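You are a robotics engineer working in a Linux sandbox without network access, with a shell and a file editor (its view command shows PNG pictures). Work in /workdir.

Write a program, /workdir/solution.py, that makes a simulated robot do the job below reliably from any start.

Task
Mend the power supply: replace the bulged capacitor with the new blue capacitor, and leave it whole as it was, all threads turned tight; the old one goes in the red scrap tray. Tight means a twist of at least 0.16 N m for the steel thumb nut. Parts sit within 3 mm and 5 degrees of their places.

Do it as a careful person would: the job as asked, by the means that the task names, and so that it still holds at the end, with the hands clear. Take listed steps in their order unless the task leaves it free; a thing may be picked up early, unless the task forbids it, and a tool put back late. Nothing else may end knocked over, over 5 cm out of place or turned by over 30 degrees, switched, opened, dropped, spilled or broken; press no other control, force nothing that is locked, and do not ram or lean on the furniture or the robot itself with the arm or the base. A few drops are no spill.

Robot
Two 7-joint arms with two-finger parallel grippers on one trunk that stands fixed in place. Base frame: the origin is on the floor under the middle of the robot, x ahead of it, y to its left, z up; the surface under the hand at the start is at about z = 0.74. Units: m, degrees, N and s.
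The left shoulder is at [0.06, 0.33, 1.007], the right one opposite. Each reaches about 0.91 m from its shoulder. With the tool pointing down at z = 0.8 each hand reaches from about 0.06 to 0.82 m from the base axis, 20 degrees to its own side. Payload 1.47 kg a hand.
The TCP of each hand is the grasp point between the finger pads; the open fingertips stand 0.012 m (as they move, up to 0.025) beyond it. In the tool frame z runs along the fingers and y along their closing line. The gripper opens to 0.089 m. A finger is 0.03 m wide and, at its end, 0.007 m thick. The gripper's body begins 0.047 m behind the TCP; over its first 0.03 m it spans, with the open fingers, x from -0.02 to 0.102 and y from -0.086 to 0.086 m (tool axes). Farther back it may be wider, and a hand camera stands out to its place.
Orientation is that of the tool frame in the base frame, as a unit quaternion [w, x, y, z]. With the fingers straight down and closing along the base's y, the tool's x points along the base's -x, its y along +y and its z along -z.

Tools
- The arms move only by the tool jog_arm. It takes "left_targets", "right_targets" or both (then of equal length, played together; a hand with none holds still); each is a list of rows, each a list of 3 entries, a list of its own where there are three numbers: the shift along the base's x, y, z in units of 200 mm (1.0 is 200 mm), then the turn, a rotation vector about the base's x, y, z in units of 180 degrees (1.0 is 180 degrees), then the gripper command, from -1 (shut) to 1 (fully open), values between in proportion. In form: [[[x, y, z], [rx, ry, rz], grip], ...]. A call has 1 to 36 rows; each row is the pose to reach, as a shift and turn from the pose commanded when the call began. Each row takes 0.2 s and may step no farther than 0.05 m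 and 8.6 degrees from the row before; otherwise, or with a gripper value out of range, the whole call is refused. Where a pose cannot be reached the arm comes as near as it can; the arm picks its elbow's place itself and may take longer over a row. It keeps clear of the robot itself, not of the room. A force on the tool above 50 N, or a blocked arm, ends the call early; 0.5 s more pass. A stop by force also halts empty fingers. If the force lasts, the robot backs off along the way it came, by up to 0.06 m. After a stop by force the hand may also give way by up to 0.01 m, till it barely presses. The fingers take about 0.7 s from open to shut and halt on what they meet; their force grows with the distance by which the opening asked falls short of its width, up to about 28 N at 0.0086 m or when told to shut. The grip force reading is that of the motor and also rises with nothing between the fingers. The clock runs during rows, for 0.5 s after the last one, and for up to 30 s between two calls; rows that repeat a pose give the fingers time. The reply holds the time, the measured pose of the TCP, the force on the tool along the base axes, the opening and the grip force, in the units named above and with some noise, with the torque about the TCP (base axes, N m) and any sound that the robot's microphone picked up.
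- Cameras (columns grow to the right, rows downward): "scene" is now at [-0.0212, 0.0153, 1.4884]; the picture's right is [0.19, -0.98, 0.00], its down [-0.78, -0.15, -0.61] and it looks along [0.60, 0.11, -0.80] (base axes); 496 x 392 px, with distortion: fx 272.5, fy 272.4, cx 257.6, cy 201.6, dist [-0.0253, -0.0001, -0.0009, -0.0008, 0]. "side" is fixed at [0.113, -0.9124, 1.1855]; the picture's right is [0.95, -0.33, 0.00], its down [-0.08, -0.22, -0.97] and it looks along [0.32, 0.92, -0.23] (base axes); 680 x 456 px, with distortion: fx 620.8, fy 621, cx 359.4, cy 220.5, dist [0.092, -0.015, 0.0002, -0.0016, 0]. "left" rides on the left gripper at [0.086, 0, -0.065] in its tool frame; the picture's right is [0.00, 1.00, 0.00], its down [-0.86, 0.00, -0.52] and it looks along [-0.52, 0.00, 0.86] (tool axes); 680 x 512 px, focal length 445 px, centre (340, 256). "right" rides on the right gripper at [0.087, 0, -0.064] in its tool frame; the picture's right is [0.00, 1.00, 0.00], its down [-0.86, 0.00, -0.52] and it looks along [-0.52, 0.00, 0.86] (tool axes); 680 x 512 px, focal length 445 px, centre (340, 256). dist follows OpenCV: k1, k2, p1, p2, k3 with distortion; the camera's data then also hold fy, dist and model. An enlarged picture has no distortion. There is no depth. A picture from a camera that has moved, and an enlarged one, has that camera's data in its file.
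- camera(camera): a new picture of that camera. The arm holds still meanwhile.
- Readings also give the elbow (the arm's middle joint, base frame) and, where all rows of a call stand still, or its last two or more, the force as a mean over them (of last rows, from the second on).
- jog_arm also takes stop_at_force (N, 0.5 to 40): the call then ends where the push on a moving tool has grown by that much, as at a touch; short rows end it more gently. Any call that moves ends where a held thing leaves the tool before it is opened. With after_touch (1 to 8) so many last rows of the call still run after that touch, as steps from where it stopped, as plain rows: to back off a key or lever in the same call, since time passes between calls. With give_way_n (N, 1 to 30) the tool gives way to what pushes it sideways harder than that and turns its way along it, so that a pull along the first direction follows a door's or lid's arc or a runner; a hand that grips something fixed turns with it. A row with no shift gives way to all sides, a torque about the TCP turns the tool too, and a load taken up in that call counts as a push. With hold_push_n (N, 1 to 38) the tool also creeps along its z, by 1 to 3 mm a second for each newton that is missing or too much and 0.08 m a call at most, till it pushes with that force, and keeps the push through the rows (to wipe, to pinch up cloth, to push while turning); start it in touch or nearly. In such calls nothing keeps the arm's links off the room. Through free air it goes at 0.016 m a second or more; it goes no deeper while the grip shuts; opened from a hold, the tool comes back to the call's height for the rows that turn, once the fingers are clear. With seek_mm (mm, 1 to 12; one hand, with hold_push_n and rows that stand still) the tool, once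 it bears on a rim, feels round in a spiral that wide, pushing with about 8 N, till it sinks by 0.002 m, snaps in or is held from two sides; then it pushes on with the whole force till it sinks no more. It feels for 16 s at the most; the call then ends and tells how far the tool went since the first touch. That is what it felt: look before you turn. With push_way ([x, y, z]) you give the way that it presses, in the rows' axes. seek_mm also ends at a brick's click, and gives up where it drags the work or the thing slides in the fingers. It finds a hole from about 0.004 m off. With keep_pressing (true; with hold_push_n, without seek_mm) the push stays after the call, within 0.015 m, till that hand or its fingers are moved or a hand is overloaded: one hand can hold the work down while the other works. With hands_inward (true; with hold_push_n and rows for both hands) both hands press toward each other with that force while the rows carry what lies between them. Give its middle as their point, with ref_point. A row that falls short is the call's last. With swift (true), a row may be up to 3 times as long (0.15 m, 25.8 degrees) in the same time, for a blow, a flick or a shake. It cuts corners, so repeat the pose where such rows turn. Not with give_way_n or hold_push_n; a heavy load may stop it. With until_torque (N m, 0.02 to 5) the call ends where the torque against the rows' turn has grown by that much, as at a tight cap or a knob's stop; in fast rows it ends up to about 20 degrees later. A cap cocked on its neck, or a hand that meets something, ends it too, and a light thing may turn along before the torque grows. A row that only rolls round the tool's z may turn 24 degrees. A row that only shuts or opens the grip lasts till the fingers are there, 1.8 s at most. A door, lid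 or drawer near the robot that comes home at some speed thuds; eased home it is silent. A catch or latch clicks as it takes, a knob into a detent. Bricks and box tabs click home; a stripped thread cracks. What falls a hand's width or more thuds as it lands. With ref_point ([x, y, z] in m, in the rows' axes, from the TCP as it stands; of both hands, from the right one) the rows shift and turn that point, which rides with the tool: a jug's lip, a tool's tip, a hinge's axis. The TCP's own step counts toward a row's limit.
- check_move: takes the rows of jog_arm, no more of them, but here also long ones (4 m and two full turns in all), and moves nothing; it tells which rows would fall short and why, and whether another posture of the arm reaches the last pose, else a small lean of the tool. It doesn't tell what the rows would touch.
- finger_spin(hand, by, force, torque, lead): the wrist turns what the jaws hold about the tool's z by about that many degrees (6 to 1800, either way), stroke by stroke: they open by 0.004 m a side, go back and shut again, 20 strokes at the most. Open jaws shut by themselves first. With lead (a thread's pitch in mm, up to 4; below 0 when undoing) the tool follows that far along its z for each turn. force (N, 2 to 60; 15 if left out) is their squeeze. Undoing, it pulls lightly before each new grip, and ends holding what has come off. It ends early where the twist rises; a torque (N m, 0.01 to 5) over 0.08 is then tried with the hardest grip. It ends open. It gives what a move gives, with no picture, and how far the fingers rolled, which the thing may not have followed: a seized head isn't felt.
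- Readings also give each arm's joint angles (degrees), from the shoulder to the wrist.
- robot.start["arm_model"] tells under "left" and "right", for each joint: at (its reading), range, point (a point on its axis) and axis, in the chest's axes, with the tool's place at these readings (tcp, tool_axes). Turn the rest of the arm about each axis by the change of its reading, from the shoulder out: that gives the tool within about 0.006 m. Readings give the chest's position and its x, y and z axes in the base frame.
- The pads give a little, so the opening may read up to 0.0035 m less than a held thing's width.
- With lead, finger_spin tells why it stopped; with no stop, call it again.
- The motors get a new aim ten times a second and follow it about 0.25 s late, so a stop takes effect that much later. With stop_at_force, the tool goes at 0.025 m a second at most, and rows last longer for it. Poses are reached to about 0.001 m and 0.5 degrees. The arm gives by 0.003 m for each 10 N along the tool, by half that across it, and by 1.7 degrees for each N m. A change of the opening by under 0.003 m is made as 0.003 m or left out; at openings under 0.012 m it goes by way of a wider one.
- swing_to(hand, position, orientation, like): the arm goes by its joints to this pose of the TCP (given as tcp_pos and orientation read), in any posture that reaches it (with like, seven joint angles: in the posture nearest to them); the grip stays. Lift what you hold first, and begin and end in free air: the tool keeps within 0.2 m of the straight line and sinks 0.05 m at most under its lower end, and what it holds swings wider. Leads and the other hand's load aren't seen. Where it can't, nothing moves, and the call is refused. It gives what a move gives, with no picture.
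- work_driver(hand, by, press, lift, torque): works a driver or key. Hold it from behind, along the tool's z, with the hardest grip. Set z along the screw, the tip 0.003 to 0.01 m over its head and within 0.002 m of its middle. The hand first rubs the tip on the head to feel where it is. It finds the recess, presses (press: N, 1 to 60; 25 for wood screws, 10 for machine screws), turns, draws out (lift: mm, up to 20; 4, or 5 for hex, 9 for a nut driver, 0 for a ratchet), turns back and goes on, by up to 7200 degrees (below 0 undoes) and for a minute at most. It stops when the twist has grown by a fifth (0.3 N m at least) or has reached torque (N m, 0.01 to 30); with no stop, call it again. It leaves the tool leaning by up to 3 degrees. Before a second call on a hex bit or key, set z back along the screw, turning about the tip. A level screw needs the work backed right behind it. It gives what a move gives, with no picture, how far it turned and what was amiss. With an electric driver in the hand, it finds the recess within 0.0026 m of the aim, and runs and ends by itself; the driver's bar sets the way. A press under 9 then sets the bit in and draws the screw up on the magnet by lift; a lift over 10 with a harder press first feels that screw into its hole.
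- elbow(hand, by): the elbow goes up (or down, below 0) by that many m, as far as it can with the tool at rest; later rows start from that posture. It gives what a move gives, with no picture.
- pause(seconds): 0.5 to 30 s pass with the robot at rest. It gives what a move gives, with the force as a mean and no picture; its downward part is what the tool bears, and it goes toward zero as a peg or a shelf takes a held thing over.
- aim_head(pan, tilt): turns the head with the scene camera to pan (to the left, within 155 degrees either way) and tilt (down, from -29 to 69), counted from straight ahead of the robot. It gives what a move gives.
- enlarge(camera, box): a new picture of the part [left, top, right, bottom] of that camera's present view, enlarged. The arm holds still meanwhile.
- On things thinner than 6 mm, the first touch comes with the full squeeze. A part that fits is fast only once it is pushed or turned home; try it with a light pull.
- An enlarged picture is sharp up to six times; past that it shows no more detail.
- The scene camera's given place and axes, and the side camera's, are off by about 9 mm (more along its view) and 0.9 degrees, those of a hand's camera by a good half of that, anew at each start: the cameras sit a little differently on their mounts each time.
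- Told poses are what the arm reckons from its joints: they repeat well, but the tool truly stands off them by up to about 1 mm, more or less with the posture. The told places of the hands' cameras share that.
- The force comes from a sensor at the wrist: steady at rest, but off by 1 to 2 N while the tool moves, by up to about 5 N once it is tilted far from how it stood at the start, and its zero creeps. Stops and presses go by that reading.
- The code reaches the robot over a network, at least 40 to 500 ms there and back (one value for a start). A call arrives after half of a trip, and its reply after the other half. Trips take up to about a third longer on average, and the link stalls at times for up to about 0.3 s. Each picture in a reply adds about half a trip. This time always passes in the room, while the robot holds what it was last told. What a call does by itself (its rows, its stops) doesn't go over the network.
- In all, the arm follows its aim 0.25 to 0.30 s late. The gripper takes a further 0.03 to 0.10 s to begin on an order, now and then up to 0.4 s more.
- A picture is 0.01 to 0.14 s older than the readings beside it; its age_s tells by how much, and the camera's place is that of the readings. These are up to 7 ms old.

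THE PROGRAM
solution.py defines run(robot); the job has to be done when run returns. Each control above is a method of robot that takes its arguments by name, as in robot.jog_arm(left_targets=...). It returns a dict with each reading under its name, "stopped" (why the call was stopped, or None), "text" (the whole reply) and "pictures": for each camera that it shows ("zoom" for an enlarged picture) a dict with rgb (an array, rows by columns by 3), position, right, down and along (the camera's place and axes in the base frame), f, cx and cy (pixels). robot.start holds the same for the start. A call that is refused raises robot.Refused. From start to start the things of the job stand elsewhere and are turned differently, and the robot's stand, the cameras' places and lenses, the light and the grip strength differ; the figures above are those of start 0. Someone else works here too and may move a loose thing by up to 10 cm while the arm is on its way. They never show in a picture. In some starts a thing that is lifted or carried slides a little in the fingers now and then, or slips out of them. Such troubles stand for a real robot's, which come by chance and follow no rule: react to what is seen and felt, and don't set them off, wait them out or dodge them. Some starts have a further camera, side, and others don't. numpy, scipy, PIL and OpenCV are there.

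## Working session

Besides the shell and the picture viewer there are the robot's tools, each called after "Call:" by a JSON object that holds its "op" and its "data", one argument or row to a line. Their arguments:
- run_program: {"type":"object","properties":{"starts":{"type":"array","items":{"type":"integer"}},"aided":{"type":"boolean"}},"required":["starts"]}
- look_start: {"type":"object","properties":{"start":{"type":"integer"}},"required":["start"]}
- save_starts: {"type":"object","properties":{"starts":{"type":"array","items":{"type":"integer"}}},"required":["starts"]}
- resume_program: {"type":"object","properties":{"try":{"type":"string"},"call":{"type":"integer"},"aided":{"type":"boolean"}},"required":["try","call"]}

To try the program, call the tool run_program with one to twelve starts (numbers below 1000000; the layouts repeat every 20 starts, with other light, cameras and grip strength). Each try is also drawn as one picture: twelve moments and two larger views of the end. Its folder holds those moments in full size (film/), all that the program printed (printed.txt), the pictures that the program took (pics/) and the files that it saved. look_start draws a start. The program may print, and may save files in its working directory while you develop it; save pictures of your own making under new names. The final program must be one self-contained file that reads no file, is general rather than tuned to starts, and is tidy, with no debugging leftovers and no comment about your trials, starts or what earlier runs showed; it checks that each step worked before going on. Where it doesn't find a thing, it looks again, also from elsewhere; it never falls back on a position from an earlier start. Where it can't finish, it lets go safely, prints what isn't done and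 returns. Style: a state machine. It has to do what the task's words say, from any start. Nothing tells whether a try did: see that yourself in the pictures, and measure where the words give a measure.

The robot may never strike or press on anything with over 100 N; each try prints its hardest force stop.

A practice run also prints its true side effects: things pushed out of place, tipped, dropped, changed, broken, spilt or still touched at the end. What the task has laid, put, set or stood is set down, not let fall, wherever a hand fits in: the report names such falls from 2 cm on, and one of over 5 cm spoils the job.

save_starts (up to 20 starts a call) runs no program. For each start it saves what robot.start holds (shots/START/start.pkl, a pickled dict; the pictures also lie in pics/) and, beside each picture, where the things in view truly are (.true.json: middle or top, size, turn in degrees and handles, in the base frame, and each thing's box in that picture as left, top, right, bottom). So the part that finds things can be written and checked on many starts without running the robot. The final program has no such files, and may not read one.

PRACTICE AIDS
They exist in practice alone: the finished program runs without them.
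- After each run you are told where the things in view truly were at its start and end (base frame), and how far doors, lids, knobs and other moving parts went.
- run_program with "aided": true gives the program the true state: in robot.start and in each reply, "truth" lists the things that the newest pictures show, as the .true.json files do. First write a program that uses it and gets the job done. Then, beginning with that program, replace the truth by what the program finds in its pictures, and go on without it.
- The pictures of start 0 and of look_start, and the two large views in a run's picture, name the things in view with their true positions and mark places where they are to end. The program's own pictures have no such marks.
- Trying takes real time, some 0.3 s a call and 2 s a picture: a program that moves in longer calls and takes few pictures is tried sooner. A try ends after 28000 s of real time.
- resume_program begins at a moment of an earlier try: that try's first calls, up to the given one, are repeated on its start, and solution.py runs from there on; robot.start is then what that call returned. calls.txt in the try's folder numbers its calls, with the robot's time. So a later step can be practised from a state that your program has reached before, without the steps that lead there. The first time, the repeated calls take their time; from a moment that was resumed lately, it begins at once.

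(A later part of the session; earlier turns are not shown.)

```bash
cd /workdir; cat > solution.py <<'EOF'
import numpy as np
from PIL import Image
from scipy.spatial.transform import Rotation as Rot
def save(r,name):
    for k,p in r['pictures'].items():
        Image.fromarray(p['rgb']).save(f'{name}_{k}.png')
        print(name,k,{a:(b if a!='rgb' else b.shape) for a,b in p.items()})
def run(robot):
    r=robot.enlarge(camera='side',box=[470,140,660,345]); save(r,'card_side')
    print(r['text'])
    # move right hand away so head can see the card
    rows=[[[0,-0.2*(i+1),0],[0,0,0],1] for i in range(5)]
    r=robot.jog_arm(right_targets=rows); print(r['text']); print(r.keys(), r['pictures'].keys())
    r=robot.enlarge(camera='scene',box=[210,55,340,175]); save(r,'card_scene')
    r=robot.enlarge(camera='scene',box=[215,58,285,115]); save(r,'card_a')
    r=robot.enlarge(camera='scene',box=[270,60,340,120]); save(r,'card_b')
    r=robot.enlarge(camera='side',box=[350,310,480,370]); save(r,'cap_side')
    # tilt left hand to look at card
    n=6
    rows=[[[0.05*(i+1)/n/0.2,-0.14*(i+1)/n/0.2,-0.05*(i+1)/n/0.2],[0,-35/180*(i+1)/n,0],1] for i in range(n)]
    r=robot.jog_arm(left_targets=rows); print(r['text'])
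    r=robot.camera(camera='left'); save(r,'left_card')
    for j,(x0,y0) in enumerate([(100,100),(340,100),(100,280),(340,280)]):
        r=robot.enlarge(camera='left',box=[x0,y0,x0+260,y0+200]); save(r,f'left_card{j}')
EOF
```

```text
(no output)
```

Call:
{"op": "run_program", "data": {
  "starts": [0],
  "aided": true
}}

```text
start 0: the program ran to its end; ended at 7 s after 12 calls; force stops 0; side effects: none; picture: runs/002_start0/film.png
truly, at the start (base frame, m): green capacitor cover middle [0.545, 0.165, 0.821], turned -90.0 degrees; blue capacitor middle [0.457, 0.005, 0.753], turned -39.0 degrees; steel thumb nut middle [0.545, 0.247, 0.858], turned -90.0 degrees; steel thumb nut middle [0.545, 0.083, 0.858], turned -90.0 degrees; red scrap tray top [0.424, 0.287, 0.744], turned -81.0 degrees; small plywood block middle [0.55, -0.04, 0.749], turned -90.0 degrees; red scrap tray middle [0.424, 0.287, 0.754], turned -81.0 degrees; power supply chassis middle [0.59, 0.165, 0.8], turned -90.0 degrees
truly, at the end (base frame, m): green capacitor cover middle [0.545, 0.165, 0.821], turned -90.0 degrees; blue capacitor middle [0.457, 0.005, 0.753], turned -39.0 degrees; steel thumb nut middle [0.545, 0.247, 0.858], turned -90.0 degrees; steel thumb nut middle [0.545, 0.083, 0.858], turned -90.0 degrees; red scrap tray top [0.424, 0.287, 0.744], turned -81.0 degrees; power supply chassis middle [0.59, 0.165, 0.8], turned -90.0 degrees; red scrap tray middle [0.424, 0.287, 0.754], turned -81.0 degrees; small plywood block middle [0.55, -0.04, 0.749], turned -90.0 degrees
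 -55.5, 'cy': 906.4, 'age_s': 0.046, 'rgb': (388, 496, 3)}
cap_side zoom {'position': array([ 0.113 , -0.9124,  1.1855]), 'right': array([ 0.9452, -0.3266,  0.    ]), 'down': array([-0.0755, -0.2184, -0.9729]), 'along': array([ 0.3177,  0.9196, -0.2311]), 'f': 3262.1, 'cx': 49.1, 'cy': -397.0, 'age_s': 0.049, 'rgb': (455, 680, 3)}
t: 5.3
left_tcp_pos: [0.4117, 0.1481, 1.079]
left_orientation: [0.3, 0.001, 0.954, 0.0]
left_force: [-0.1, 0.5, -0.1]
left_wrist_torque: [-0.06, -0.02, -0.03]
left_gripper_width: 0.0888
left_gripper_force: 0.0
left_joint angles: [45.0, -38.5, -6.8, 143.2, -33.0, 51.0, -125.8]
left_elbow: [-0.0361, 0.434, 1.2691]
right_tcp_pos: [0.4623, -0.2263, 1.1195]
right_orientation: [0.0, 0.0, 1.0, 0.0]
right_force: [0.0, 0.0, 0.0]
right_wrist_torque: [0.0, 0.0, 0.0]
right_gripper_width: 0.0888
right_gripper_force: 0.1
right_joint angles: [13.9, -11.4, 0.5, 104.0, 0.1, 87.4, -165.6]
right_elbow: [0.054, -0.3312, 1.3049]
left joints allow a turn about the tool's z of: [60.0, -360.0]
chest position: [-0.0, -0.0001, 1.007]
chest axes: [[1.0, 0.0, 0.0], [0.0, 1.0, 0.0], [0.0, 0.0, 1.0]]
head pan, tilt: [10.8, 52.7]
left_card left {'position': array([0.3044, 0.148 , 1.0824]), 'right': array([2.e-03, 1.e+00, 8.e-04]), 'down': array([ 0.4041, -0.0015,  0.9147]), 'along': array([ 0.9147, -0.0015, -0.4041]), 'f': 445.0, 'cx': 340.0, 'cy': 256.0, 'age_s': 0.042, 'rgb': (512, 680, 3)}
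left_card0 zoom {'position': array([0.3044, 0.1481, 1.0824]), 'right': array([2.2e-03, 1.0e+00, 5.0e-04]), 'down': array([ 0.404 , -0.0012,  0.9148]), 'along': array([ 0.9148, -0.0018, -0.404 ]), 'f': 1139.2, 'cx': 621.6, 'cy': 399.4, 'age_s': 0.042, 'rgb': (512, 680, 3)}
left_card1 zoom {'position': array([0.3044, 0.148 , 1.0825]), 'right': array([2.3e-03, 1.0e+00, 4.0e-04]), 'down': array([ 0.4039, -0.0012,  0.9148]), 'along': array([ 0.9148, -0.0019, -0.4039]), 'f': 1139.2, 'cx': 7.2, 'cy': 399.4, 'age_s': 0.041, 'rgb': (512, 680, 3)}
left_card2 zoom {'position': array([0.3044, 0.148 , 1.0825]), 'right': array([2.3e-03, 1.0e+00, 5.0e-04]), 'down': array([ 0.404 , -0.0013,  0.9148]), 'along': array([ 0.9148, -0.0019, -0.404 ]), 'f': 1139.2, 'cx': 621.6, 'cy': -61.4, 'age_s': 0.041, 'rgb': (512, 680, 3)}
left_card3 zoom {'position': array([0.3045, 0.148 , 1.0825]), 'right': array([2.2e-03, 1.0e+00, 5.0e-04]), 'down': array([ 0.404 , -0.0013,  0.9148]), 'along': array([ 0.9148, -0.0019, -0.404 ]), 'f': 1139.2, 'cx': 7.2, 'cy': -61.4, 'age_s': 0.041, 'rgb': (512, 680, 3)}
```

```bash
cd /workdir; ls -R runs/002_start0; cat runs/002_start0/calls.txt; head -60 runs/002_start0/printed.txt
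```

```text
runs/002_start0:
calls.txt
cap_side_zoom.png
card_a_zoom.png
card_b_zoom.png
card_scene_zoom.png
card_side_zoom.png
film
film.png
left_card0_zoom.png
left_card1_zoom.png
left_card2_zoom.png
left_card3_zoom.png
left_card_left.png
pics
printed.txt
solution.py

runs/002_start0/film:
00_0s.png
01_0s.png
02_0s.png
03_5s.png
04_5s.png
05_5s.png
06_5s.png
07_5s.png
08_5s.png
09_7s.png
10_7s.png
11_7s.png

runs/002_start0/pics:
000_left.json
000_left.png
000_right.json
000_right.png
000_scene.json
000_scene.png
000_side.json
000_side.png
001_zoom.json
001_zoom.png
003_zoom.json
003_zoom.png
004_zoom.json
004_zoom.png
005_zoom.json
005_zoom.png
006_zoom.json
006_zoom.png
009_left.json
009_left.png
010_zoom.json
010_zoom.png
011_zoom.json
011_zoom.png
012_zoom.json
012_zoom.png
013_zoom.json
013_zoom.png
1 0.1 s enlarge
2 2.0 s jog_arm
3 2.1 s enlarge
4 2.4 s enlarge
5 2.7 s enlarge
6 2.9 s enlarge
7 5.3 s jog_arm
8 5.4 s camera
9 5.8 s enlarge
10 6.2 s enlarge
11 6.6 s enlarge
12 7.0 s enlarge
card_side zoom {'position': array([ 0.113 , -0.9124,  1.1855]), 'right': array([ 0.9452, -0.3266,  0.    ]), 'down': array([-0.0755, -0.2184, -0.9729]), 'along': array([ 0.3177,  0.9196, -0.2311]), 'f': 1386.9, 'cx': -103.9, 'cy': 179.0, 'age_s': 0.04, 'rgb': (455, 680, 3)}
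2.23 times; it has an f, cx and cy of its own
t: 2.0
left_tcp_pos: [0.362, 0.2885, 1.1288]
left_orientation: [0.0, 0.0, 1.0, 0.0]
left_force: [-0.2, 0.2, -0.3]
left_wrist_torque: [-0.03, -0.04, 0.0]
left_gripper_width: 0.0888
left_gripper_force: 0.0
left_joint angles: [48.0, -37.1, -25.5, 118.8, -15.1, 95.4, -154.2]
left_elbow: [-0.016, 0.4481, 1.2689]
right_tcp_pos: [0.462, -0.2266, 1.1195]
right_orientation: [0.0, -0.001, 1.0, 0.001]
right_force: [0.0, 0.5, 0.2]
right_wrist_torque: [-0.08, 0.0, 0.0]
right_gripper_width: 0.0888
right_gripper_force: 0.1
right_joint angles: [13.8, -11.5, 0.5, 104.1, 0.2, 87.3, -165.8]
right_elbow: [0.0531, -0.3309, 1.3051]
right joints allow a turn about the tool's z of: [350.0, -10.0]
chest position: [-0.0, -0.0, 1.007]
chest axes: [[1.0, -0.0001, 0.0], [0.0001, 1.0, -0.0001], [0.0, 0.0001, 1.0]]
head pan, tilt: [10.8, 52.7]
dict_keys(['stopped', 'text', 't', 'left_tcp_pos', 'left_orientation', 'left_force', 'left_wrist_torque', 'left_gripper_width', 'left_gripper_force', 'left_joint angles', 'left_elbow', 'right_tcp_pos', 'right_orientation', 'right_force', 'right_wrist_torque', 'right_gripper_width', 'right_gripper_force', 'right_joint angles', 'right_elbow', "right joints allow a turn about the tool's z of", 'chest position', 'chest axes', 'head pan, tilt', 'truth', 'pictures']) dict_keys([])
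card_scene zoom {'position': array([-0.0212,  0.0152,  1.4884]), 'right': array([ 1.866e-01, -9.824e-01, -1.000e-04]), 'down': array([-0.7813, -0.1483, -0.6063]), 'along': array([ 0.5956,  0.1132, -0.7953]), 'f': 871.6, 'cx': 191.2, 'cy': 473.0, 'age_s': 0.016, 'rgb': (388, 496, 3)}
card_a zoom {'position': array([-0.0212,  0.0153,  1.4884]), 'right': array([ 0.1867, -0.9824,  0.    ]), 'down': array([-0.7813, -0.1484, -0.6063]), 'along': array([ 0.5956,  0.1132, -0.7953]), 'f': 1830.4, 'cx': 298.8, 'cy': 970.8, 'age_s': 0.043, 'rgb': (388, 496, 3)}
card_b zoom {'position': array([-0.0212,  0.0153,  1.4884]), 'right': array([ 0.1867, -0.9824,  0.    ]), 'down': array([-0.7813, -0.1485, -0.6063]), 'along': array([ 0.5956,  0.1132, -0.7953]), 'f': 1729.6, 'cx': -55.5, 'cy': 906.4, 'age_s': 0.046, 'rgb': (388, 496, 3)}
cap_side zoom {'position': array([ 0.113 , -0.9124,  1.1855]), 'right': array([ 0.9452, -0.3266,  0.    ]), 'down': array([-0.0755, -0.2184, -0.9729]), 'along': array([ 0.3177,  0.9196, -0.2311]), 'f': 3262.1, 'cx': 49.1, 'cy': -397.0, 'age_s': 0.049, 'rgb': (455, 680, 3)}
t: 5.3
left_tcp_pos: [0.4117, 0.1481, 1.079]
left_orientation: [0.3, 0.001, 0.954, 0.0]
left_force: [-0.1, 0.5, -0.1]
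left_wrist_torque: [-0.06, -0.02, -0.03]
left_gripper_width: 0.0888
left_gripper_force: 0.0
left_joint angles: [45.0, -38.5, -6.8, 143.2, -33.0, 51.0, -125.8]
left_elbow: [-0.0361, 0.434, 1.2691]
right_tcp_pos: [0.4623, -0.2263, 1.1195]
right_orientation: [0.0, 0.0, 1.0, 0.0]
right_force: [0.0, 0.0, 0.0]
right_wrist_torque: [0.0, 0.0, 0.0]
right_gripper_width: 0.0888
right_gripper_force: 0.1
right_joint angles: [13.9, -11.4, 0.5, 104.0, 0.1, 87.4, -165.6]
right_elbow: [0.054, -0.3312, 1.3049]
left joints allow a turn about the tool's z of: [60.0, -360.0]
chest position: [-0.0, -0.0001, 1.007]
chest axes: [[1.0, 0.0, 0.0], [0.0, 1.0, 0.0], [0.0, 0.0, 1.0]]
head pan, tilt: [10.8, 52.7]
left_card left {'position': array([0.3044, 0.148 , 1.0824]), 'right': array([2.e-03, 1.e+00, 8.e-04]), 'down': array([ 0.4041, -0.0015,  0.9147]), 'along': array([ 0.9147, -0.0015, -0.4041]), 'f': 445.0, 'cx': 340.0, 'cy': 256.0, 'age_s': 0.042, 'rgb': (512, 680, 3)}
left_card0 zoom {'position': array([0.3044, 0.1481, 1.0824]), 'right': array([2.2e-03, 1.0e+00, 5.0e-04]), 'down': array([ 0.404 , -0.0012,  0.9148]), 'along': array([ 0.9148, -0.0018, -0.404 ]), 'f': 1139.2, 'cx': 621.6, 'cy': 399.4, 'age_s': 0.042, 'rgb': (512, 680, 3)}
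left_card1 zoom {'position': array([0.3044, 0.148 , 1.0825]), 'right': array([2.3e-03, 1.0e+00, 4.0e-04]), 'down': array([ 0.4039, -0.0012,  0.9148]), 'along': array([ 0.9148, -0.0019, -0.4039]), 'f': 1139.2, 'cx': 7.2, 'cy': 399.4, 'age_s': 0.041, 'rgb': (512, 680, 3)}
left_card2 zoom {'position': array([0.3044, 0.148 , 1.0825]), 'right': array([2.3e-03, 1.0e+00, 5.0e-04]), 'down': array([ 0.404 , -0.0013,  0.9148]), 'along': array([ 0.9148, -0.0019, -0.404 ]), 'f': 1139.2, 'cx': 621.6, 'cy': -61.4, 'age_s': 0.041, 'rgb': (512, 680, 3)}
left_card3 zoom {'position': array([0.3045, 0.148 , 1.0825]), 'right': array([2.2e-03, 1.0e+00, 5.0e-04]), 'down': array([ 0.404 , -0.0013,  0.9148]), 'along': array([ 0.9148, -0.0019, -0.404 ]), 'f': 1139.2, 'cx': 7.2, 'cy': -61.4, 'age_s': 0.041, 'rgb': (512, 680, 3)}
```

View /workdir/runs/002_start0/left_card_left.png

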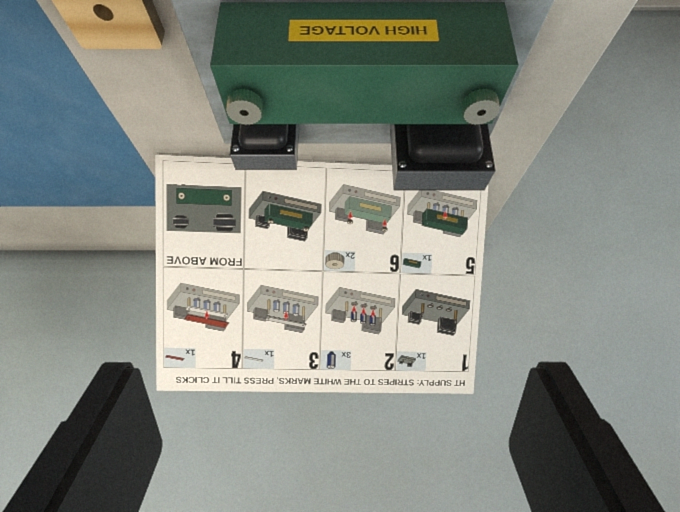

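View /workdir/runs/002_start0/card_scene_zoom.png

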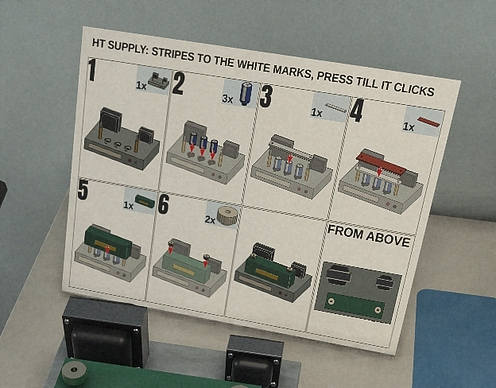

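```bash
cd /workdir; python3 -c "
from PIL import Image
W=Image.new('RGB',(1360,1024))
for j,(x,y) in enumerate([(680,512),(0,512),(680,0),(0,0)]):
    W.paste(Image.open(f'runs/002_start0/left_card{j}_zoom.png').rotate(180),(x,y))
W.save('dev/card.png')
W=Image.new('RGB',(1984,776))
for j,n in enumerate('ab'):
    W.paste(Image.open(f'runs/002_start0/card_{n}_zoom.png').resize((992,776),Image.LANCZOS),(j*992,0))
W.save('dev/card2.png')
"
```

```text
(no output)
```

View /workdir/dev/card.png

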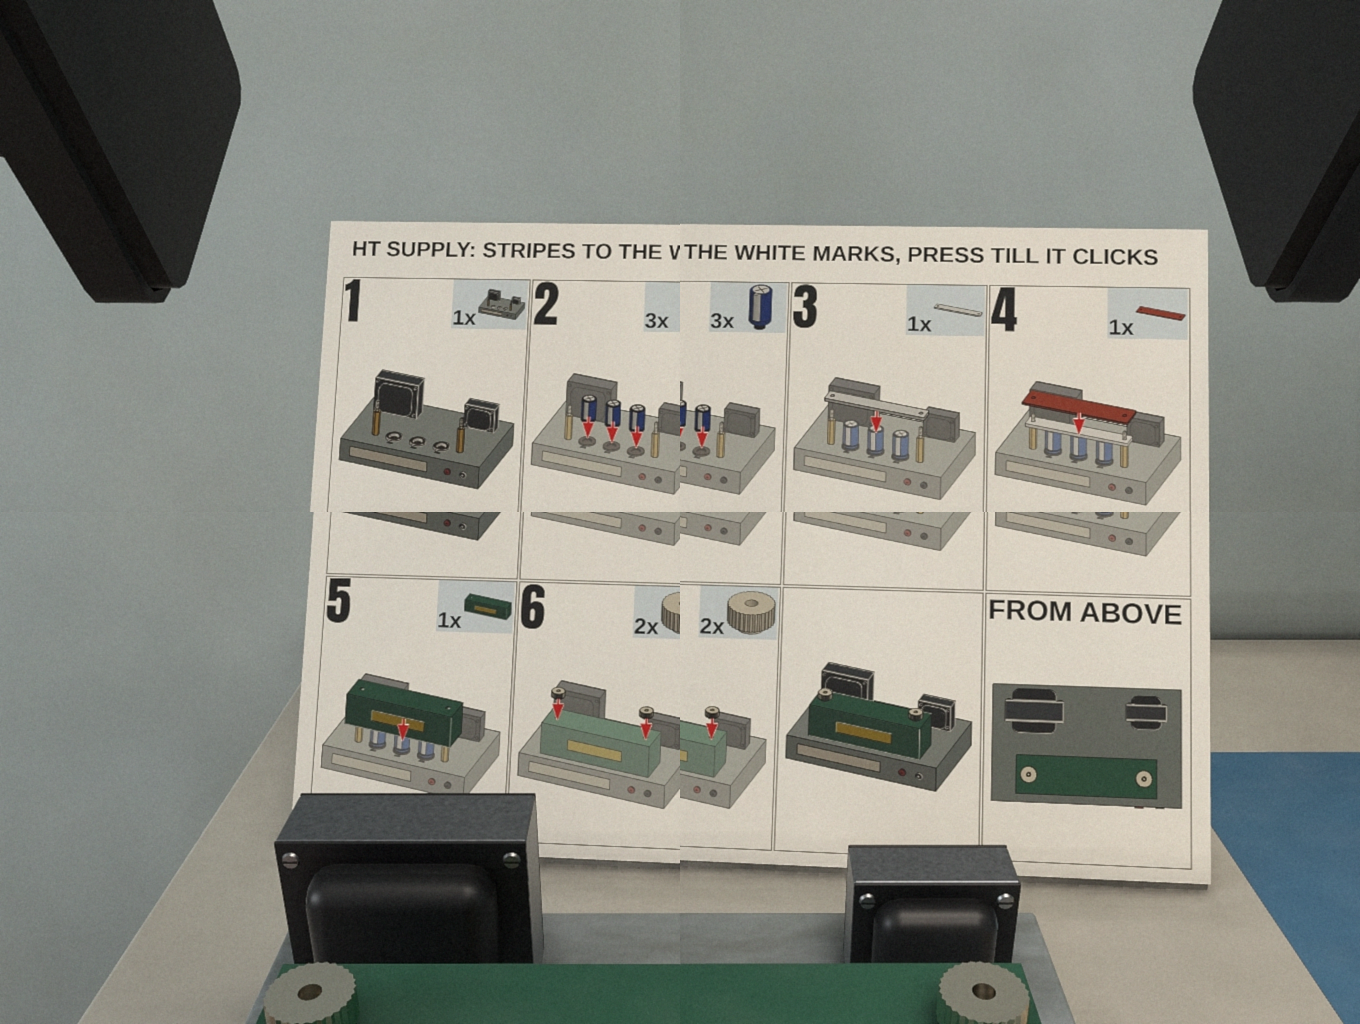

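View /workdir/dev/card2.png

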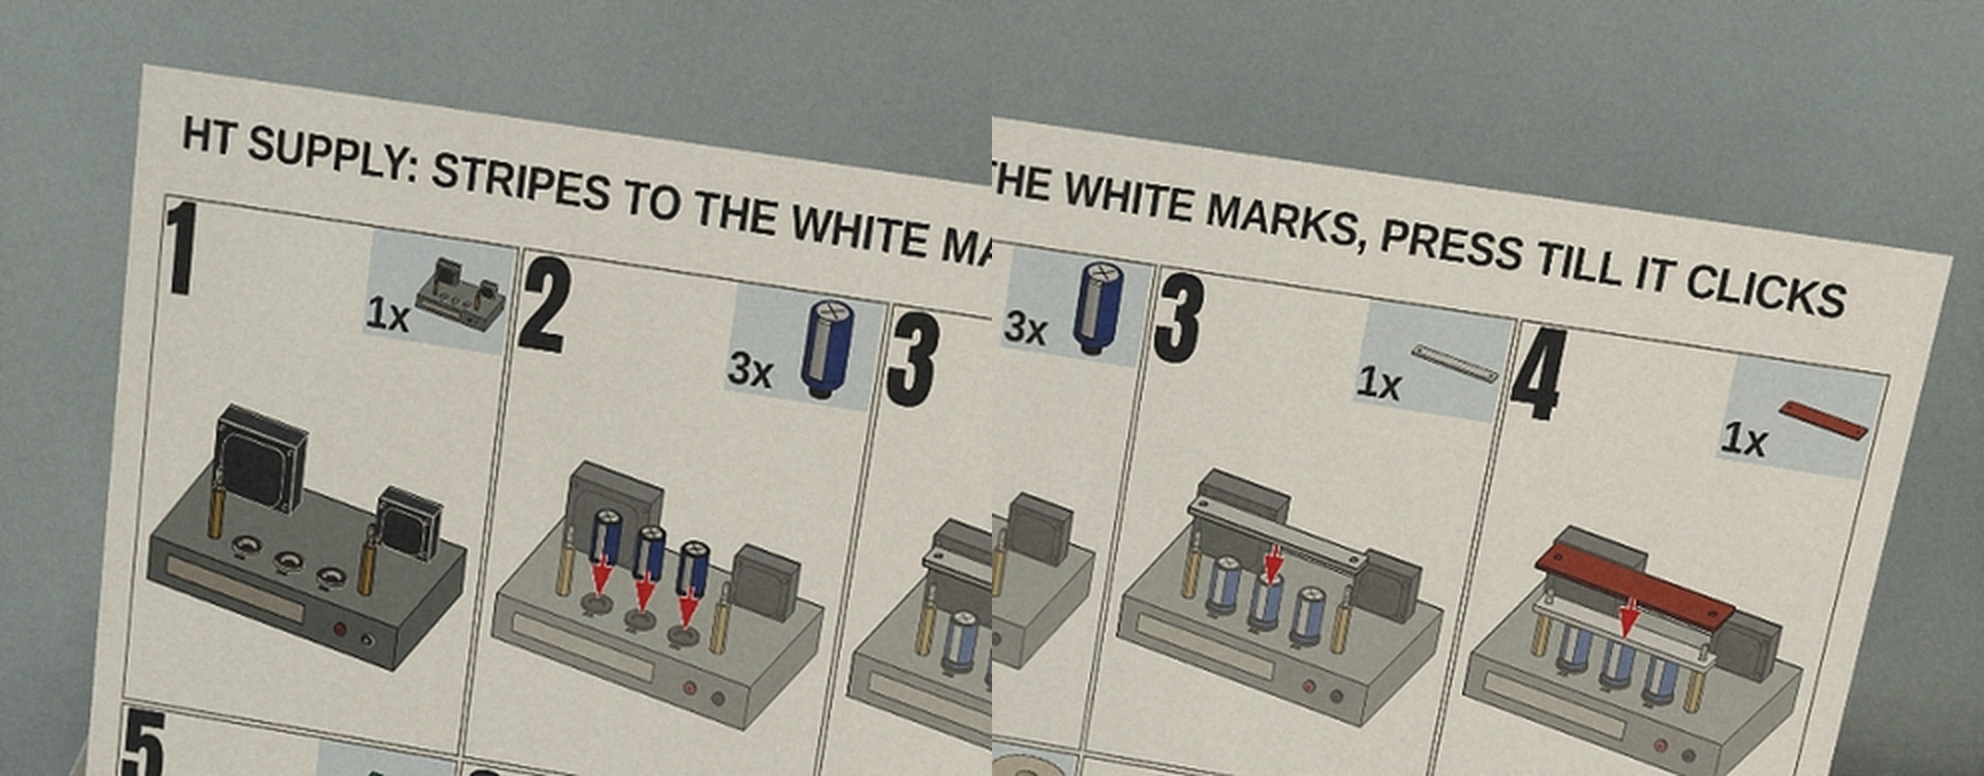

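View /workdir/runs/002_start0/cap_side_zoom.png

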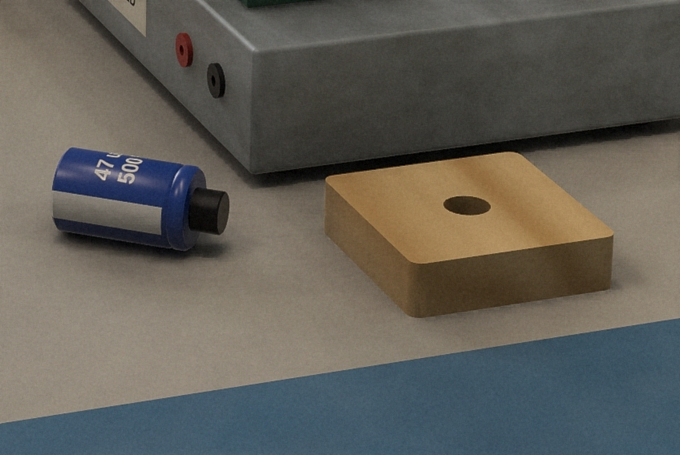

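```bash
cd /workdir; cat > dev/lib0.py <<'EOF'
import math
import numpy as np
import cv2
from PIL import Image
from scipy.spatial.transform import Rotation as Rot
np.set_printoptions(precision=4, suppress=True, linewidth=150)
DOWN = np.diag([-1.0, 1.0, -1.0])
def rz(d): return Rot.from_euler('z', d, degrees=True).as_matrix()
def rv(axis, d): return Rot.from_rotvec(np.array(axis,float)/np.linalg.norm(axis)*math.radians(d)).as_matrix()
def down(yaw): return rz(yaw) @ DOWN
def gcmd(w): return float(np.clip(w / 0.0888 * 2 - 1, -1, 1))
class B:
    def __init__(s, robot):
        s.robot = robot; s.r = robot.start; s.grip = {'left': 1.0, 'right': 1.0}; s.n=0
    def call(s, name, **kw):
        r = getattr(s.robot, name)(**kw); s.n+=1
        if 'left_tcp_pos' in r: s.r = r
        return r
    def pos(s, h): return np.array(s.r[h + '_tcp_pos'])
    def rot(s, h):
        q = s.r[h + '_orientation']; return Rot.from_quat([q[1], q[2], q[3], q[0]]).as_matrix()
    def yaw(s,h):
        x=-s.rot(h)[:,0]; return math.degrees(math.atan2(x[1],x[0]))
    def rep(s, h, tag=''):
        r = s.r
        extra=[l for l in r['text'].split('\n') if not l.startswith(('left','right','chest','head','t:'))]
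        print(f"#{s.n} {tag} t={r['t']} {h} p={r[h+'_tcp_pos']} yaw={s.yaw(h):.1f} z={s.rot(h)[:,2].round(3)} F={r[h+'_force']} T={r[h+'_wrist_torque']} w={r[h+'_gripper_width']} gf={r[h+'_gripper_force']} J={r[h+'_joint angles']} stop={r['stopped']} {extra}")
    def rel(s, h, d=(0,0,0), turn=(0,0,0), grip=None, step=0.04, astep=8.0, hold=0, **kw):
        d = np.array(d, float); turn = np.array(turn, float)
        if grip is not None: s.grip[h] = grip
        n = max(1, int(math.ceil(max(np.linalg.norm(d) / step, np.linalg.norm(turn) / astep))))
        k = int(math.ceil(n / (36-hold)))
        m = int(math.ceil(n / k))
        for _ in range(k):
            rows = [[(d / k * (i + 1) / m / 0.2).tolist(), (turn / k * (i + 1) / m / 180).tolist(), s.grip[h]] for i in range(m)]
            rows+= [rows[-1]]*hold
            r = s.call('jog_arm', **{h + '_targets': rows}, **kw)
            if r['stopped']: break
        return r
    def move(s, h, p, R=None, **kw):
        turn = np.zeros(3) if R is None else np.degrees(Rot.from_matrix(R @ s.rot(h).T).as_rotvec())
        return s.rel(h, np.array(p) - s.pos(h), turn, **kw)
    def jaw(s, h, w, **kw):
        return s.rel(h, grip=gcmd(w), **kw)
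    def pic(s, cam, name=None, box=None):
        r = s.call('camera', camera=cam) if box is None else s.call('enlarge', camera=cam, box=list(box))
        p = list(r['pictures'].values())[0]
        if name: Image.fromarray(p['rgb']).save(name + '.png')
        return p
    def truth(s, key=''):
        t=s.r.get('truth')
        for x in (t or []):
            if key in x['name']: print('   T', {k:v for k,v in x.items() if k!='box'})
def project(p, X):
    d=np.array(X)-p['position']; z=d@p['along']
    return np.array([p['cx']+p['f']*(d@p['right'])/z, p['cy']+p['f']*(d@p['down'])/z])
def zoom_at(b,cam,X,half,name):
    p=b.pic(cam); u,v=project(p,X)
    return b.pic(cam,name,[u-half,v-half*0.75,u+half,v+half*0.75])
EOF
cat > dev/e1.py <<'EOF'
def run(robot):
    b=B(robot); b.truth()
    h='left'
    b.rel('right',(-0.1,-0.25,0))
    nut=np.array([0.545,0.247,0.858])
    b.move(h,nut+[0,0,0.08],down(90)); b.rep(h)
    b.pic(h,'a_open')
    b.jaw(h,0.04); b.rep(h); b.pic(h,'a_40')
    b.move(h,nut+[0,0,0.03]); b.rep(h)
    b.pic(h,'a_near')
    b.move(h,nut+[0,0,0.016],step=0.005,stop_at_force=4); b.rep(h)
    b.move(h,nut+[0,0,0.0],step=0.002,stop_at_force=3); b.rep(h,'touch')
    b.rel(h,(0,0,0.005)); b.rep(h)
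    b.pic(h,'a_at')
    zoom_at(b,'side',nut,60,'a_side')
    b.jaw(h,0.0); b.rep(h,'shut')
    zoom_at(b,'side',nut,60,'a_side2')
    b.pic(h,'a_shut')
    for i in range(8):
        r=b.call('finger_spin',hand=h,by=-360,force=25,lead=-1.0); b.rep(h,'spin'); 
        b.pic(h,f'a_spin{i}'); b.truth('nut')
        if b.r[h+'_gripper_width']<0.026: break
    print(r['text'])
EOF
cat dev/lib0.py dev/e1.py > solution.py
```

```text
(no output)
```

Call:
{"op": "run_program", "data": {
  "starts": [0],
  "aided": true
}}

```text
start 0: the program ran to its end; ended at 228 s after 31 calls; force stops 0; side effects: ht nut0 is still touched; picture: runs/003_start0/film.png
truly, at the start (base frame, m): green capacitor cover middle [0.545, 0.165, 0.821], turned -90.0 degrees; blue capacitor middle [0.457, 0.005, 0.753], turned -39.0 degrees; steel thumb nut middle [0.545, 0.247, 0.858], turned -90.0 degrees; steel thumb nut middle [0.545, 0.083, 0.858], turned -90.0 degrees; red scrap tray top [0.424, 0.287, 0.744], turned -81.0 degrees; small plywood block middle [0.55, -0.04, 0.749], turned -90.0 degrees; red scrap tray middle [0.424, 0.287, 0.754], turned -81.0 degrees; power supply chassis middle [0.59, 0.165, 0.8], turned -90.0 degrees
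truly, at the end (base frame, m): green capacitor cover middle [0.545, 0.165, 0.821], turned -90.0 degrees; blue capacitor middle [0.457, 0.005, 0.753], turned -39.0 degrees; steel thumb nut middle [0.545, 0.248, 0.869], turned 150.0 degrees; steel thumb nut middle [0.545, 0.083, 0.858], turned -90.0 degrees; red scrap tray top [0.424, 0.287, 0.744], turned -81.0 degrees; power supply chassis middle [0.59, 0.165, 0.8], turned -90.0 degrees; red scrap tray middle [0.424, 0.287, 0.754], turned -81.0 degrees; small plywood block middle [0.55, -0.04, 0.749], turned -90.0 degrees; power supply leaflet middle [0.864, 0.125, 0.873], turned -94.0 degrees
 -1.   ] F=[-0.1, -0.3, -0.1] T=[0.05, -0.02, -0.01] w=0.036 gf=0.1 J=[17.1, 10.5, -7.9, 118.3, 2.2, 52.2, 90.7] stop=None ['fingers rolled: -360.0', 'strokes: 3']
   T {'name': 'steel thumb nut', 'centre': [0.545, 0.247, 0.863], 'size': [0.024, 0.024, 0.014], 'yaw': -99.0, 'tilt': 0, 'foot_top_z': [0.856, 0.87]}
   T {'name': 'steel thumb nut', 'centre': [0.545, 0.083, 0.858], 'size': [0.024, 0.024, 0.014], 'yaw': -90.0, 'tilt': 0, 'foot_top_z': [0.851, 0.865]}
#28 spin t=209.4 left p=[0.5452, 0.2473, 0.8852] yaw=-97.2 z=[-0.016 -0.009 -1.   ] F=[-0.2, 0.1, -0.6] T=[-0.01, -0.02, -0.01] w=0.036 gf=0.0 J=[15.0, 10.2, -5.8, 118.4, 2.0, 52.1, 90.9] stop=None ['fingers rolled: -360.0', 'strokes: 3']
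   T {'name': 'steel thumb nut', 'centre': [0.545, 0.247, 0.864], 'size': [0.024, 0.024, 0.014], 'yaw': -100.0, 'tilt': 0, 'foot_top_z': [0.857, 0.871]}
   T {'name': 'steel thumb nut', 'centre': [0.545, 0.083, 0.858], 'size': [0.024, 0.024, 0.014], 'yaw': -90.0, 'tilt': 0, 'foot_top_z': [0.851, 0.865]}
#30 spin t=228.1 left p=[0.5456, 0.2476, 0.8908] yaw=-27.0 z=[-0.015 -0.011 -1.   ] F=[-0.2, 0.5, -0.8] T=[-0.07, -0.02, -0.01] w=0.024 gf=27.8 J=[19.6, 9.9, -10.7, 118.0, 3.2, 53.1, 160.1] stop=it has come off its thread and is still held ['fingers rolled: -250.0', 'strokes: 2', 'stopped: it has come off its thread and is still held']
   T {'name': 'steel thumb nut', 'centre': [0.545, 0.248, 0.869], 'size': [0.024, 0.024, 0.014], 'yaw': 150.0, 'tilt': 2, 'foot_top_z': [0.862, 0.877]}
   T {'name': 'steel thumb nut', 'centre': [0.545, 0.083, 0.858], 'size': [0.024, 0.024, 0.014], 'yaw': -90.0, 'tilt': 0, 'foot_top_z': [0.851, 0.865]}
t: 228.1
left_tcp_pos: [0.5456, 0.2476, 0.8908]
left_orientation: [-0.006, 0.233, 0.972, -0.007]
left_force: [-0.2, 0.5, -0.8]
left_wrist_torque: [-0.07, -0.02, -0.01]
left_gripper_width: 0.024
left_gripper_force: 27.8
left_joint angles: [19.6, 9.9, -10.7, 118.0, 3.2, 53.1, 160.1]
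left_elbow: [0.1591, 0.305, 1.2869]
right_tcp_pos: [0.3616, -0.2765, 1.119]
right_orientation: [0.0, 0.0, 1.0, 0.0]
right_force: [-0.1, 0.1, 0.1]
right_wrist_torque: [-0.02, -0.01, 0.0]
right_gripper_width: 0.0888
right_gripper_force: 0.0
right_joint angles: [16.1, -32.2, -4.1, 121.2, -2.2, 90.9, -167.4]
right_elbow: [-0.046, -0.3642, 1.2829]
chest position: [-0.0, -0.0001, 1.007]
chest axes: [[1.0, 0.0, 0.0], [0.0, 1.0, 0.0], [0.0, 0.0, 1.0]]
head pan, tilt: [10.8, 52.7]
fingers rolled: -250.0
strokes: 2
stopped: it has come off its thread and is still held
```

```bash
cd /workdir; cat > dev/m.py <<'EOF'
#!/usr/bin/env python3
# montage: m.py out cols scale files...
import sys
from PIL import Image, ImageDraw
out,cols,sc=sys.argv[1],int(sys.argv[2]),float(sys.argv[3]); fs=sys.argv[4:]
ims=[Image.open(f).convert('RGB') for f in fs]
w=int(max(i.size[0] for i in ims)*sc); h=int(max(i.size[1] for i in ims)*sc)
W=Image.new('RGB',(w*cols,h*((len(ims)+cols-1)//cols)))
for k,(f,im) in enumerate(zip(fs,ims)):
    im=im.resize((int(im.size[0]*sc),int(im.size[1]*sc)),Image.LANCZOS)
    d=ImageDraw.Draw(im); t='/'.join(f.split('/')[-3:])[-40:]; d.rectangle([0,0,6*len(t),11],fill=(0,0,0)); d.text((1,0),t,fill=(255,255,0))
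    W.paste(im,((k%cols)*w,(k//cols)*h))
W.save(out)
EOF
chmod +x dev/m.py; grep -v "^   T" runs/003_start0/printed.txt | head -16 | cut -c1-250; grep "0.24[78], 0.8" runs/003_start0/printed.txt | grep "  T" | cut -c1-130; cd runs/003_start0; ../../dev/m.py ../../dev/v.png 3 0.8 a_open.png a_40.png a_near.png a_side.png a_side2.png a_spin7.png
```

```text
#2  t=5.4 left p=[0.545, 0.2472, 0.9379] yaw=90.1 z=[ 0.004 -0.001 -1.   ] F=[-0.6, 0.1, -0.3] T=[-0.01, -0.1, 0.0] w=0.0888 gf=0.0 J=[37.0, 6.4, -28.3, 115.2, 3.7, 59.0, -82.9] stop=None []
#4  t=7.0 left p=[0.545, 0.2473, 0.938] yaw=90.0 z=[ 0.003 -0.003 -1.   ] F=[-0.3, 0.1, -0.1] T=[0.0, -0.05, -0.01] w=0.0397 gf=0.0 J=[37.0, 6.4, -28.3, 115.2, 3.7, 59.0, -83.0] stop=None []
#6  t=8.5 left p=[0.5453, 0.2464, 0.8883] yaw=90.1 z=[ 0.001 -0.001 -1.   ] F=[0.0, 0.1, 0.0] T=[-0.03, 0.01, 0.01] w=0.0397 gf=0.0 J=[35.9, 10.6, -27.2, 118.9, 6.3, 51.8, -84.8] stop=None []
#8  t=10.5 left p=[0.5442, 0.2475, 0.875] yaw=90.1 z=[ 0.001 -0.001 -1.   ] F=[0.3, 0.2, 0.0] T=[-0.01, 0.0, -0.01] w=0.0397 gf=0.0 J=[35.5, 11.6, -26.9, 120.1, 7.0, 49.7, -85.4] stop=stopped in row 3 (left hand): the force on the tool changed by as 
#9 touch t=11.5 left p=[0.5442, 0.2476, 0.875] yaw=90.1 z=[ 0.001 -0.001 -1.   ] F=[-0.2, 0.2, 0.0] T=[0.0, -0.04, 0.0] w=0.0397 gf=0.1 J=[35.5, 11.6, -26.9, 120.1, 7.0, 49.7, -85.4] stop=stopped in row 2 (left hand): the force on the tool changed by
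#10  t=12.3 left p=[0.5451, 0.2473, 0.8795] yaw=90.1 z=[ 0.001 -0.001 -1.   ] F=[-0.1, 0.1, -0.3] T=[-0.02, -0.01, 0.0] w=0.0397 gf=0.0 J=[35.5, 11.3, -26.9, 119.7, 6.8, 50.4, -85.2] stop=None []
#14 shut t=14.3 left p=[0.545, 0.2471, 0.8796] yaw=90.1 z=[ 0.001 -0.001 -1.   ] F=[0.3, 0.2, -0.3] T=[-0.05, -0.03, 0.0] w=0.024 gf=28.2 J=[35.5, 11.3, -26.9, 119.7, 6.7, 50.4, -85.2] stop=None []
#18 spin t=40.0 left p=[0.5448, 0.2465, 0.8805] yaw=-90.3 z=[-0.006  0.003 -1.   ] F=[-0.3, 0.0, -0.4] T=[-0.01, -0.05, 0.0] w=0.036 gf=0.0 J=[45.4, 12.8, -37.2, 119.1, 9.6, 51.4, 92.6] stop=None ['fingers rolled: -360.0', 'strokes: 3']
#20 spin t=74.5 left p=[0.5449, 0.2463, 0.8808] yaw=-97.5 z=[-0.012  0.005 -1.   ] F=[-0.2, 0.4, -0.3] T=[-0.06, -0.02, 0.0] w=0.036 gf=0.0 J=[36.4, 11.8, -27.8, 118.7, 6.8, 51.7, 87.4] stop=None ['fingers rolled: -360.0', 'strokes: 4']
#22 spin t=108.1 left p=[0.5452, 0.2471, 0.8823] yaw=-97.3 z=[-0.015  0.002 -1.   ] F=[-0.4, 0.2, -0.3] T=[-0.03, -0.05, 0.0] w=0.036 gf=0.1 J=[26.5, 11.0, -17.4, 118.5, 4.1, 51.9, 89.4] stop=None ['fingers rolled: -360.0', 'strokes: 3']
#24 spin t=141.7 left p=[0.5452, 0.2468, 0.8834] yaw=-97.3 z=[-0.017 -0.002 -1.   ] F=[0.1, -0.1, -0.4] T=[0.02, 0.01, -0.01] w=0.036 gf=0.0 J=[20.5, 10.7, -11.3, 118.3, 3.0, 52.2, 90.2] stop=None ['fingers rolled: -360.0', 'strokes: 3']
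#26 spin t=175.3 left p=[0.5455, 0.2473, 0.8841] yaw=-97.2 z=[-0.016 -0.003 -1.   ] F=[-0.1, -0.3, -0.1] T=[0.05, -0.02, -0.01] w=0.036 gf=0.1 J=[17.1, 10.5, -7.9, 118.3, 2.2, 52.2, 90.7] stop=None ['fingers rolled: -360.0', 'strokes: 3']
#28 spin t=209.4 left p=[0.5452, 0.2473, 0.8852] yaw=-97.2 z=[-0.016 -0.009 -1.   ] F=[-0.2, 0.1, -0.6] T=[-0.01, -0.02, -0.01] w=0.036 gf=0.0 J=[15.0, 10.2, -5.8, 118.4, 2.0, 52.1, 90.9] stop=None ['fingers rolled: -360.0', 'strokes: 3']
#30 spin t=228.1 left p=[0.5456, 0.2476, 0.8908] yaw=-27.0 z=[-0.015 -0.011 -1.   ] F=[-0.2, 0.5, -0.8] T=[-0.07, -0.02, -0.01] w=0.024 gf=27.8 J=[19.6, 9.9, -10.7, 118.0, 3.2, 53.1, 160.1] stop=it has come off its thread and is still held ['fingers 
t: 228.1
left_tcp_pos: [0.5456, 0.2476, 0.8908]
   T {'name': 'steel thumb nut', 'centre': [0.545, 0.247, 0.858], 'size': [0.024, 0.024, 0.014], 'yaw': -90.0, 'tilt': 0, 'foot_to
   T {'name': 'steel thumb nut', 'centre': [0.545, 0.247, 0.859], 'size': [0.024, 0.024, 0.014], 'yaw': -91.0, 'tilt': 0, 'foot_to
   T {'name': 'steel thumb nut', 'centre': [0.545, 0.247, 0.86], 'size': [0.024, 0.024, 0.014], 'yaw': -98.0, 'tilt': 0, 'foot_top
   T {'name': 'steel thumb nut', 'centre': [0.545, 0.247, 0.861], 'size': [0.024, 0.024, 0.014], 'yaw': -98.0, 'tilt': 0, 'foot_to
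   T {'name': 'steel thumb nut', 'centre': [0.545, 0.247, 0.862], 'size': [0.024, 0.024, 0.014], 'yaw': -99.0, 'tilt': 0, 'foot_to
   T {'name': 'steel thumb nut', 'centre': [0.545, 0.247, 0.863], 'size': [0.024, 0.024, 0.014], 'yaw': -99.0, 'tilt': 0, 'foot_to
   T {'name': 'steel thumb nut', 'centre': [0.545, 0.247, 0.864], 'size': [0.024, 0.024, 0.014], 'yaw': -100.0, 'tilt': 0, 'foot_t
   T {'name': 'steel thumb nut', 'centre': [0.545, 0.248, 0.869], 'size': [0.024, 0.024, 0.014], 'yaw': 150.0, 'tilt': 2, 'foot_toTraceback (most recent call last):
  File "/workdir/runs/003_start0/../../dev/m.py", line 6, in <module>
    ims=[Image.open(f).convert('RGB') for f in fs]
         ~~~~~~~~~~^^^
    fp = builtins.open(filename, "rb")
FileNotFoundError: [Errno 2] No such file or directory: 'a_spin7.png'
```

View /workdir/dev/v.png

```text
The path /workdir/dev/v.png does not exist. Please provide a valid path.
```

```bash
cd /workdir/runs/003_start0; ../../dev/m.py ../../dev/v.png 3 0.8 a_open.png a_40.png a_near.png a_side.png a_side2.png a_spin6.png; cat calls.txt | tail -3
```

```text
29 209.6 s camera
30 228.1 s finger_spin
31 228.2 s camera
```

View /workdir/dev/v.png

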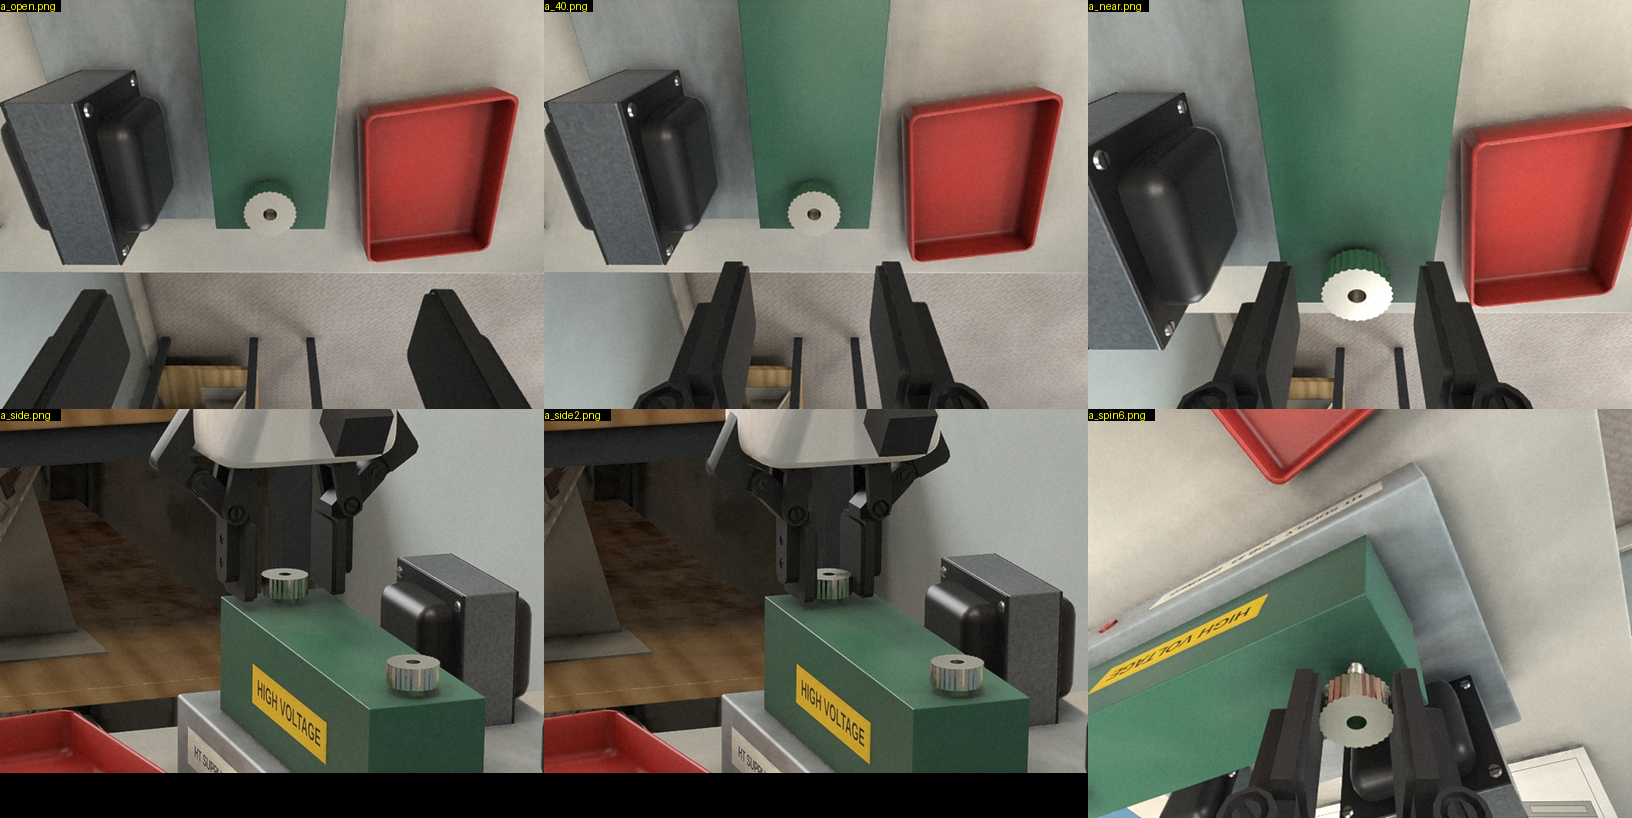

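```bash
cd /workdir; cat >> dev/lib0.py <<'EOF'
def turn_to(b,h,p,yaw,**kw):
    # keeps off the wrist's dead zone
    sh=np.array([0.06,0.33 if h=='left' else -0.33])
    def az(q): return math.degrees(math.atan2(q[1]-sh[1],q[0]-sh[0]))
    a0=az(b.pos(h)); a1=az(p)
    y0=(b.yaw(h)-a0)%360+a0; y1=(yaw-a1)%360+a1
    b.rel(h,np.array(p)-b.pos(h),(0,0,y1-y0),**kw)
    b.move(h,p,down(yaw))
def put(b,h,xy,yaw,ztcp,w,top=0.96):
    p=b.pos(h); b.move(h,[p[0],p[1],top],step=0.02)
    turn_to(b,h,[xy[0],xy[1],top],yaw)
    b.move(h,[xy[0],xy[1],ztcp+0.012]); b.rep(h,'over')
    b.rel(h,(0,0,-0.02),step=0.002,stop_at_force=2); b.rep(h,'down')
    b.jaw(h,w); b.rel(h,(0,0,0.1)); b.rep(h,'up')
EOF
cat > dev/e2.py <<'EOF'
def run(robot):
    b=B(robot); h='left'; b.grip[h]=-1
    put(b,h,(0.33,0.18),-90,0.74+0.0286,0.05); b.truth('nut')
    b.pic(h,'nut_table')
    b.rel(h,(0,0,0.1))
    nut=np.array([0.545,0.083,0.858])
    turn_to(b,h,nut+[0,0,0.08],-90); b.jaw(h,0.04)
    b.move(h,nut+[0,0,0.019],step=0.02); b.move(h,nut+[0,0,0.019]); b.rep(h)
    for i in range(3):
        r=b.call('finger_spin',hand=h,by=-1800,force=20,lead=-1.0); b.rep(h,'spin'); 
        if b.r[h+'_gripper_width']<0.026: break
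    b.grip[h]=-1
    put(b,h,(0.33,0.10),-90,0.74+0.026,0.05); 
    b.rel(h,(0,0,0.1))
    c=np.array([0.545,0.165,0.851])
    turn_to(b,h,c+[0,0,0.12],90,grip=1); b.pic(h,'cover_bare'); zoom_at(b,h,[0.545,0.083,0.851],50,'stud0'); zoom_at(b,h,[0.545,0.247,0.851],50,'stud1'); b.truth()
    zoom_at(b,'side',[0.545,0.083,0.851],50,'stud_side')
    b.move(h,c+[0,0,0.0]); b.jaw(h,0); b.rep(h,'cover'); b.pic(h,'cover_held')
    b.rel(h,(0,0,0.02),step=0.004); b.rep(h,'lift');
    b.rel(h,(0,0,0.07),step=0.01); b.rep(h,'lift'); b.pic(h,'cover_up'); zoom_at(b,'side',c,80,'cover_side'); b.truth()
    put(b,h,(0.33,-0.08),90,0.80,0.088)
    b.rel(h,(0,0,0.08))
    turn_to(b,h,c+[0,0,0.12],90,grip=1); b.pic(h,'strip'); b.truth()
    zoom_at(b,'side',c,60,'strip_side')
EOF
cat dev/lib0.py dev/e2.py > solution.py
```

```text
(no output)
```

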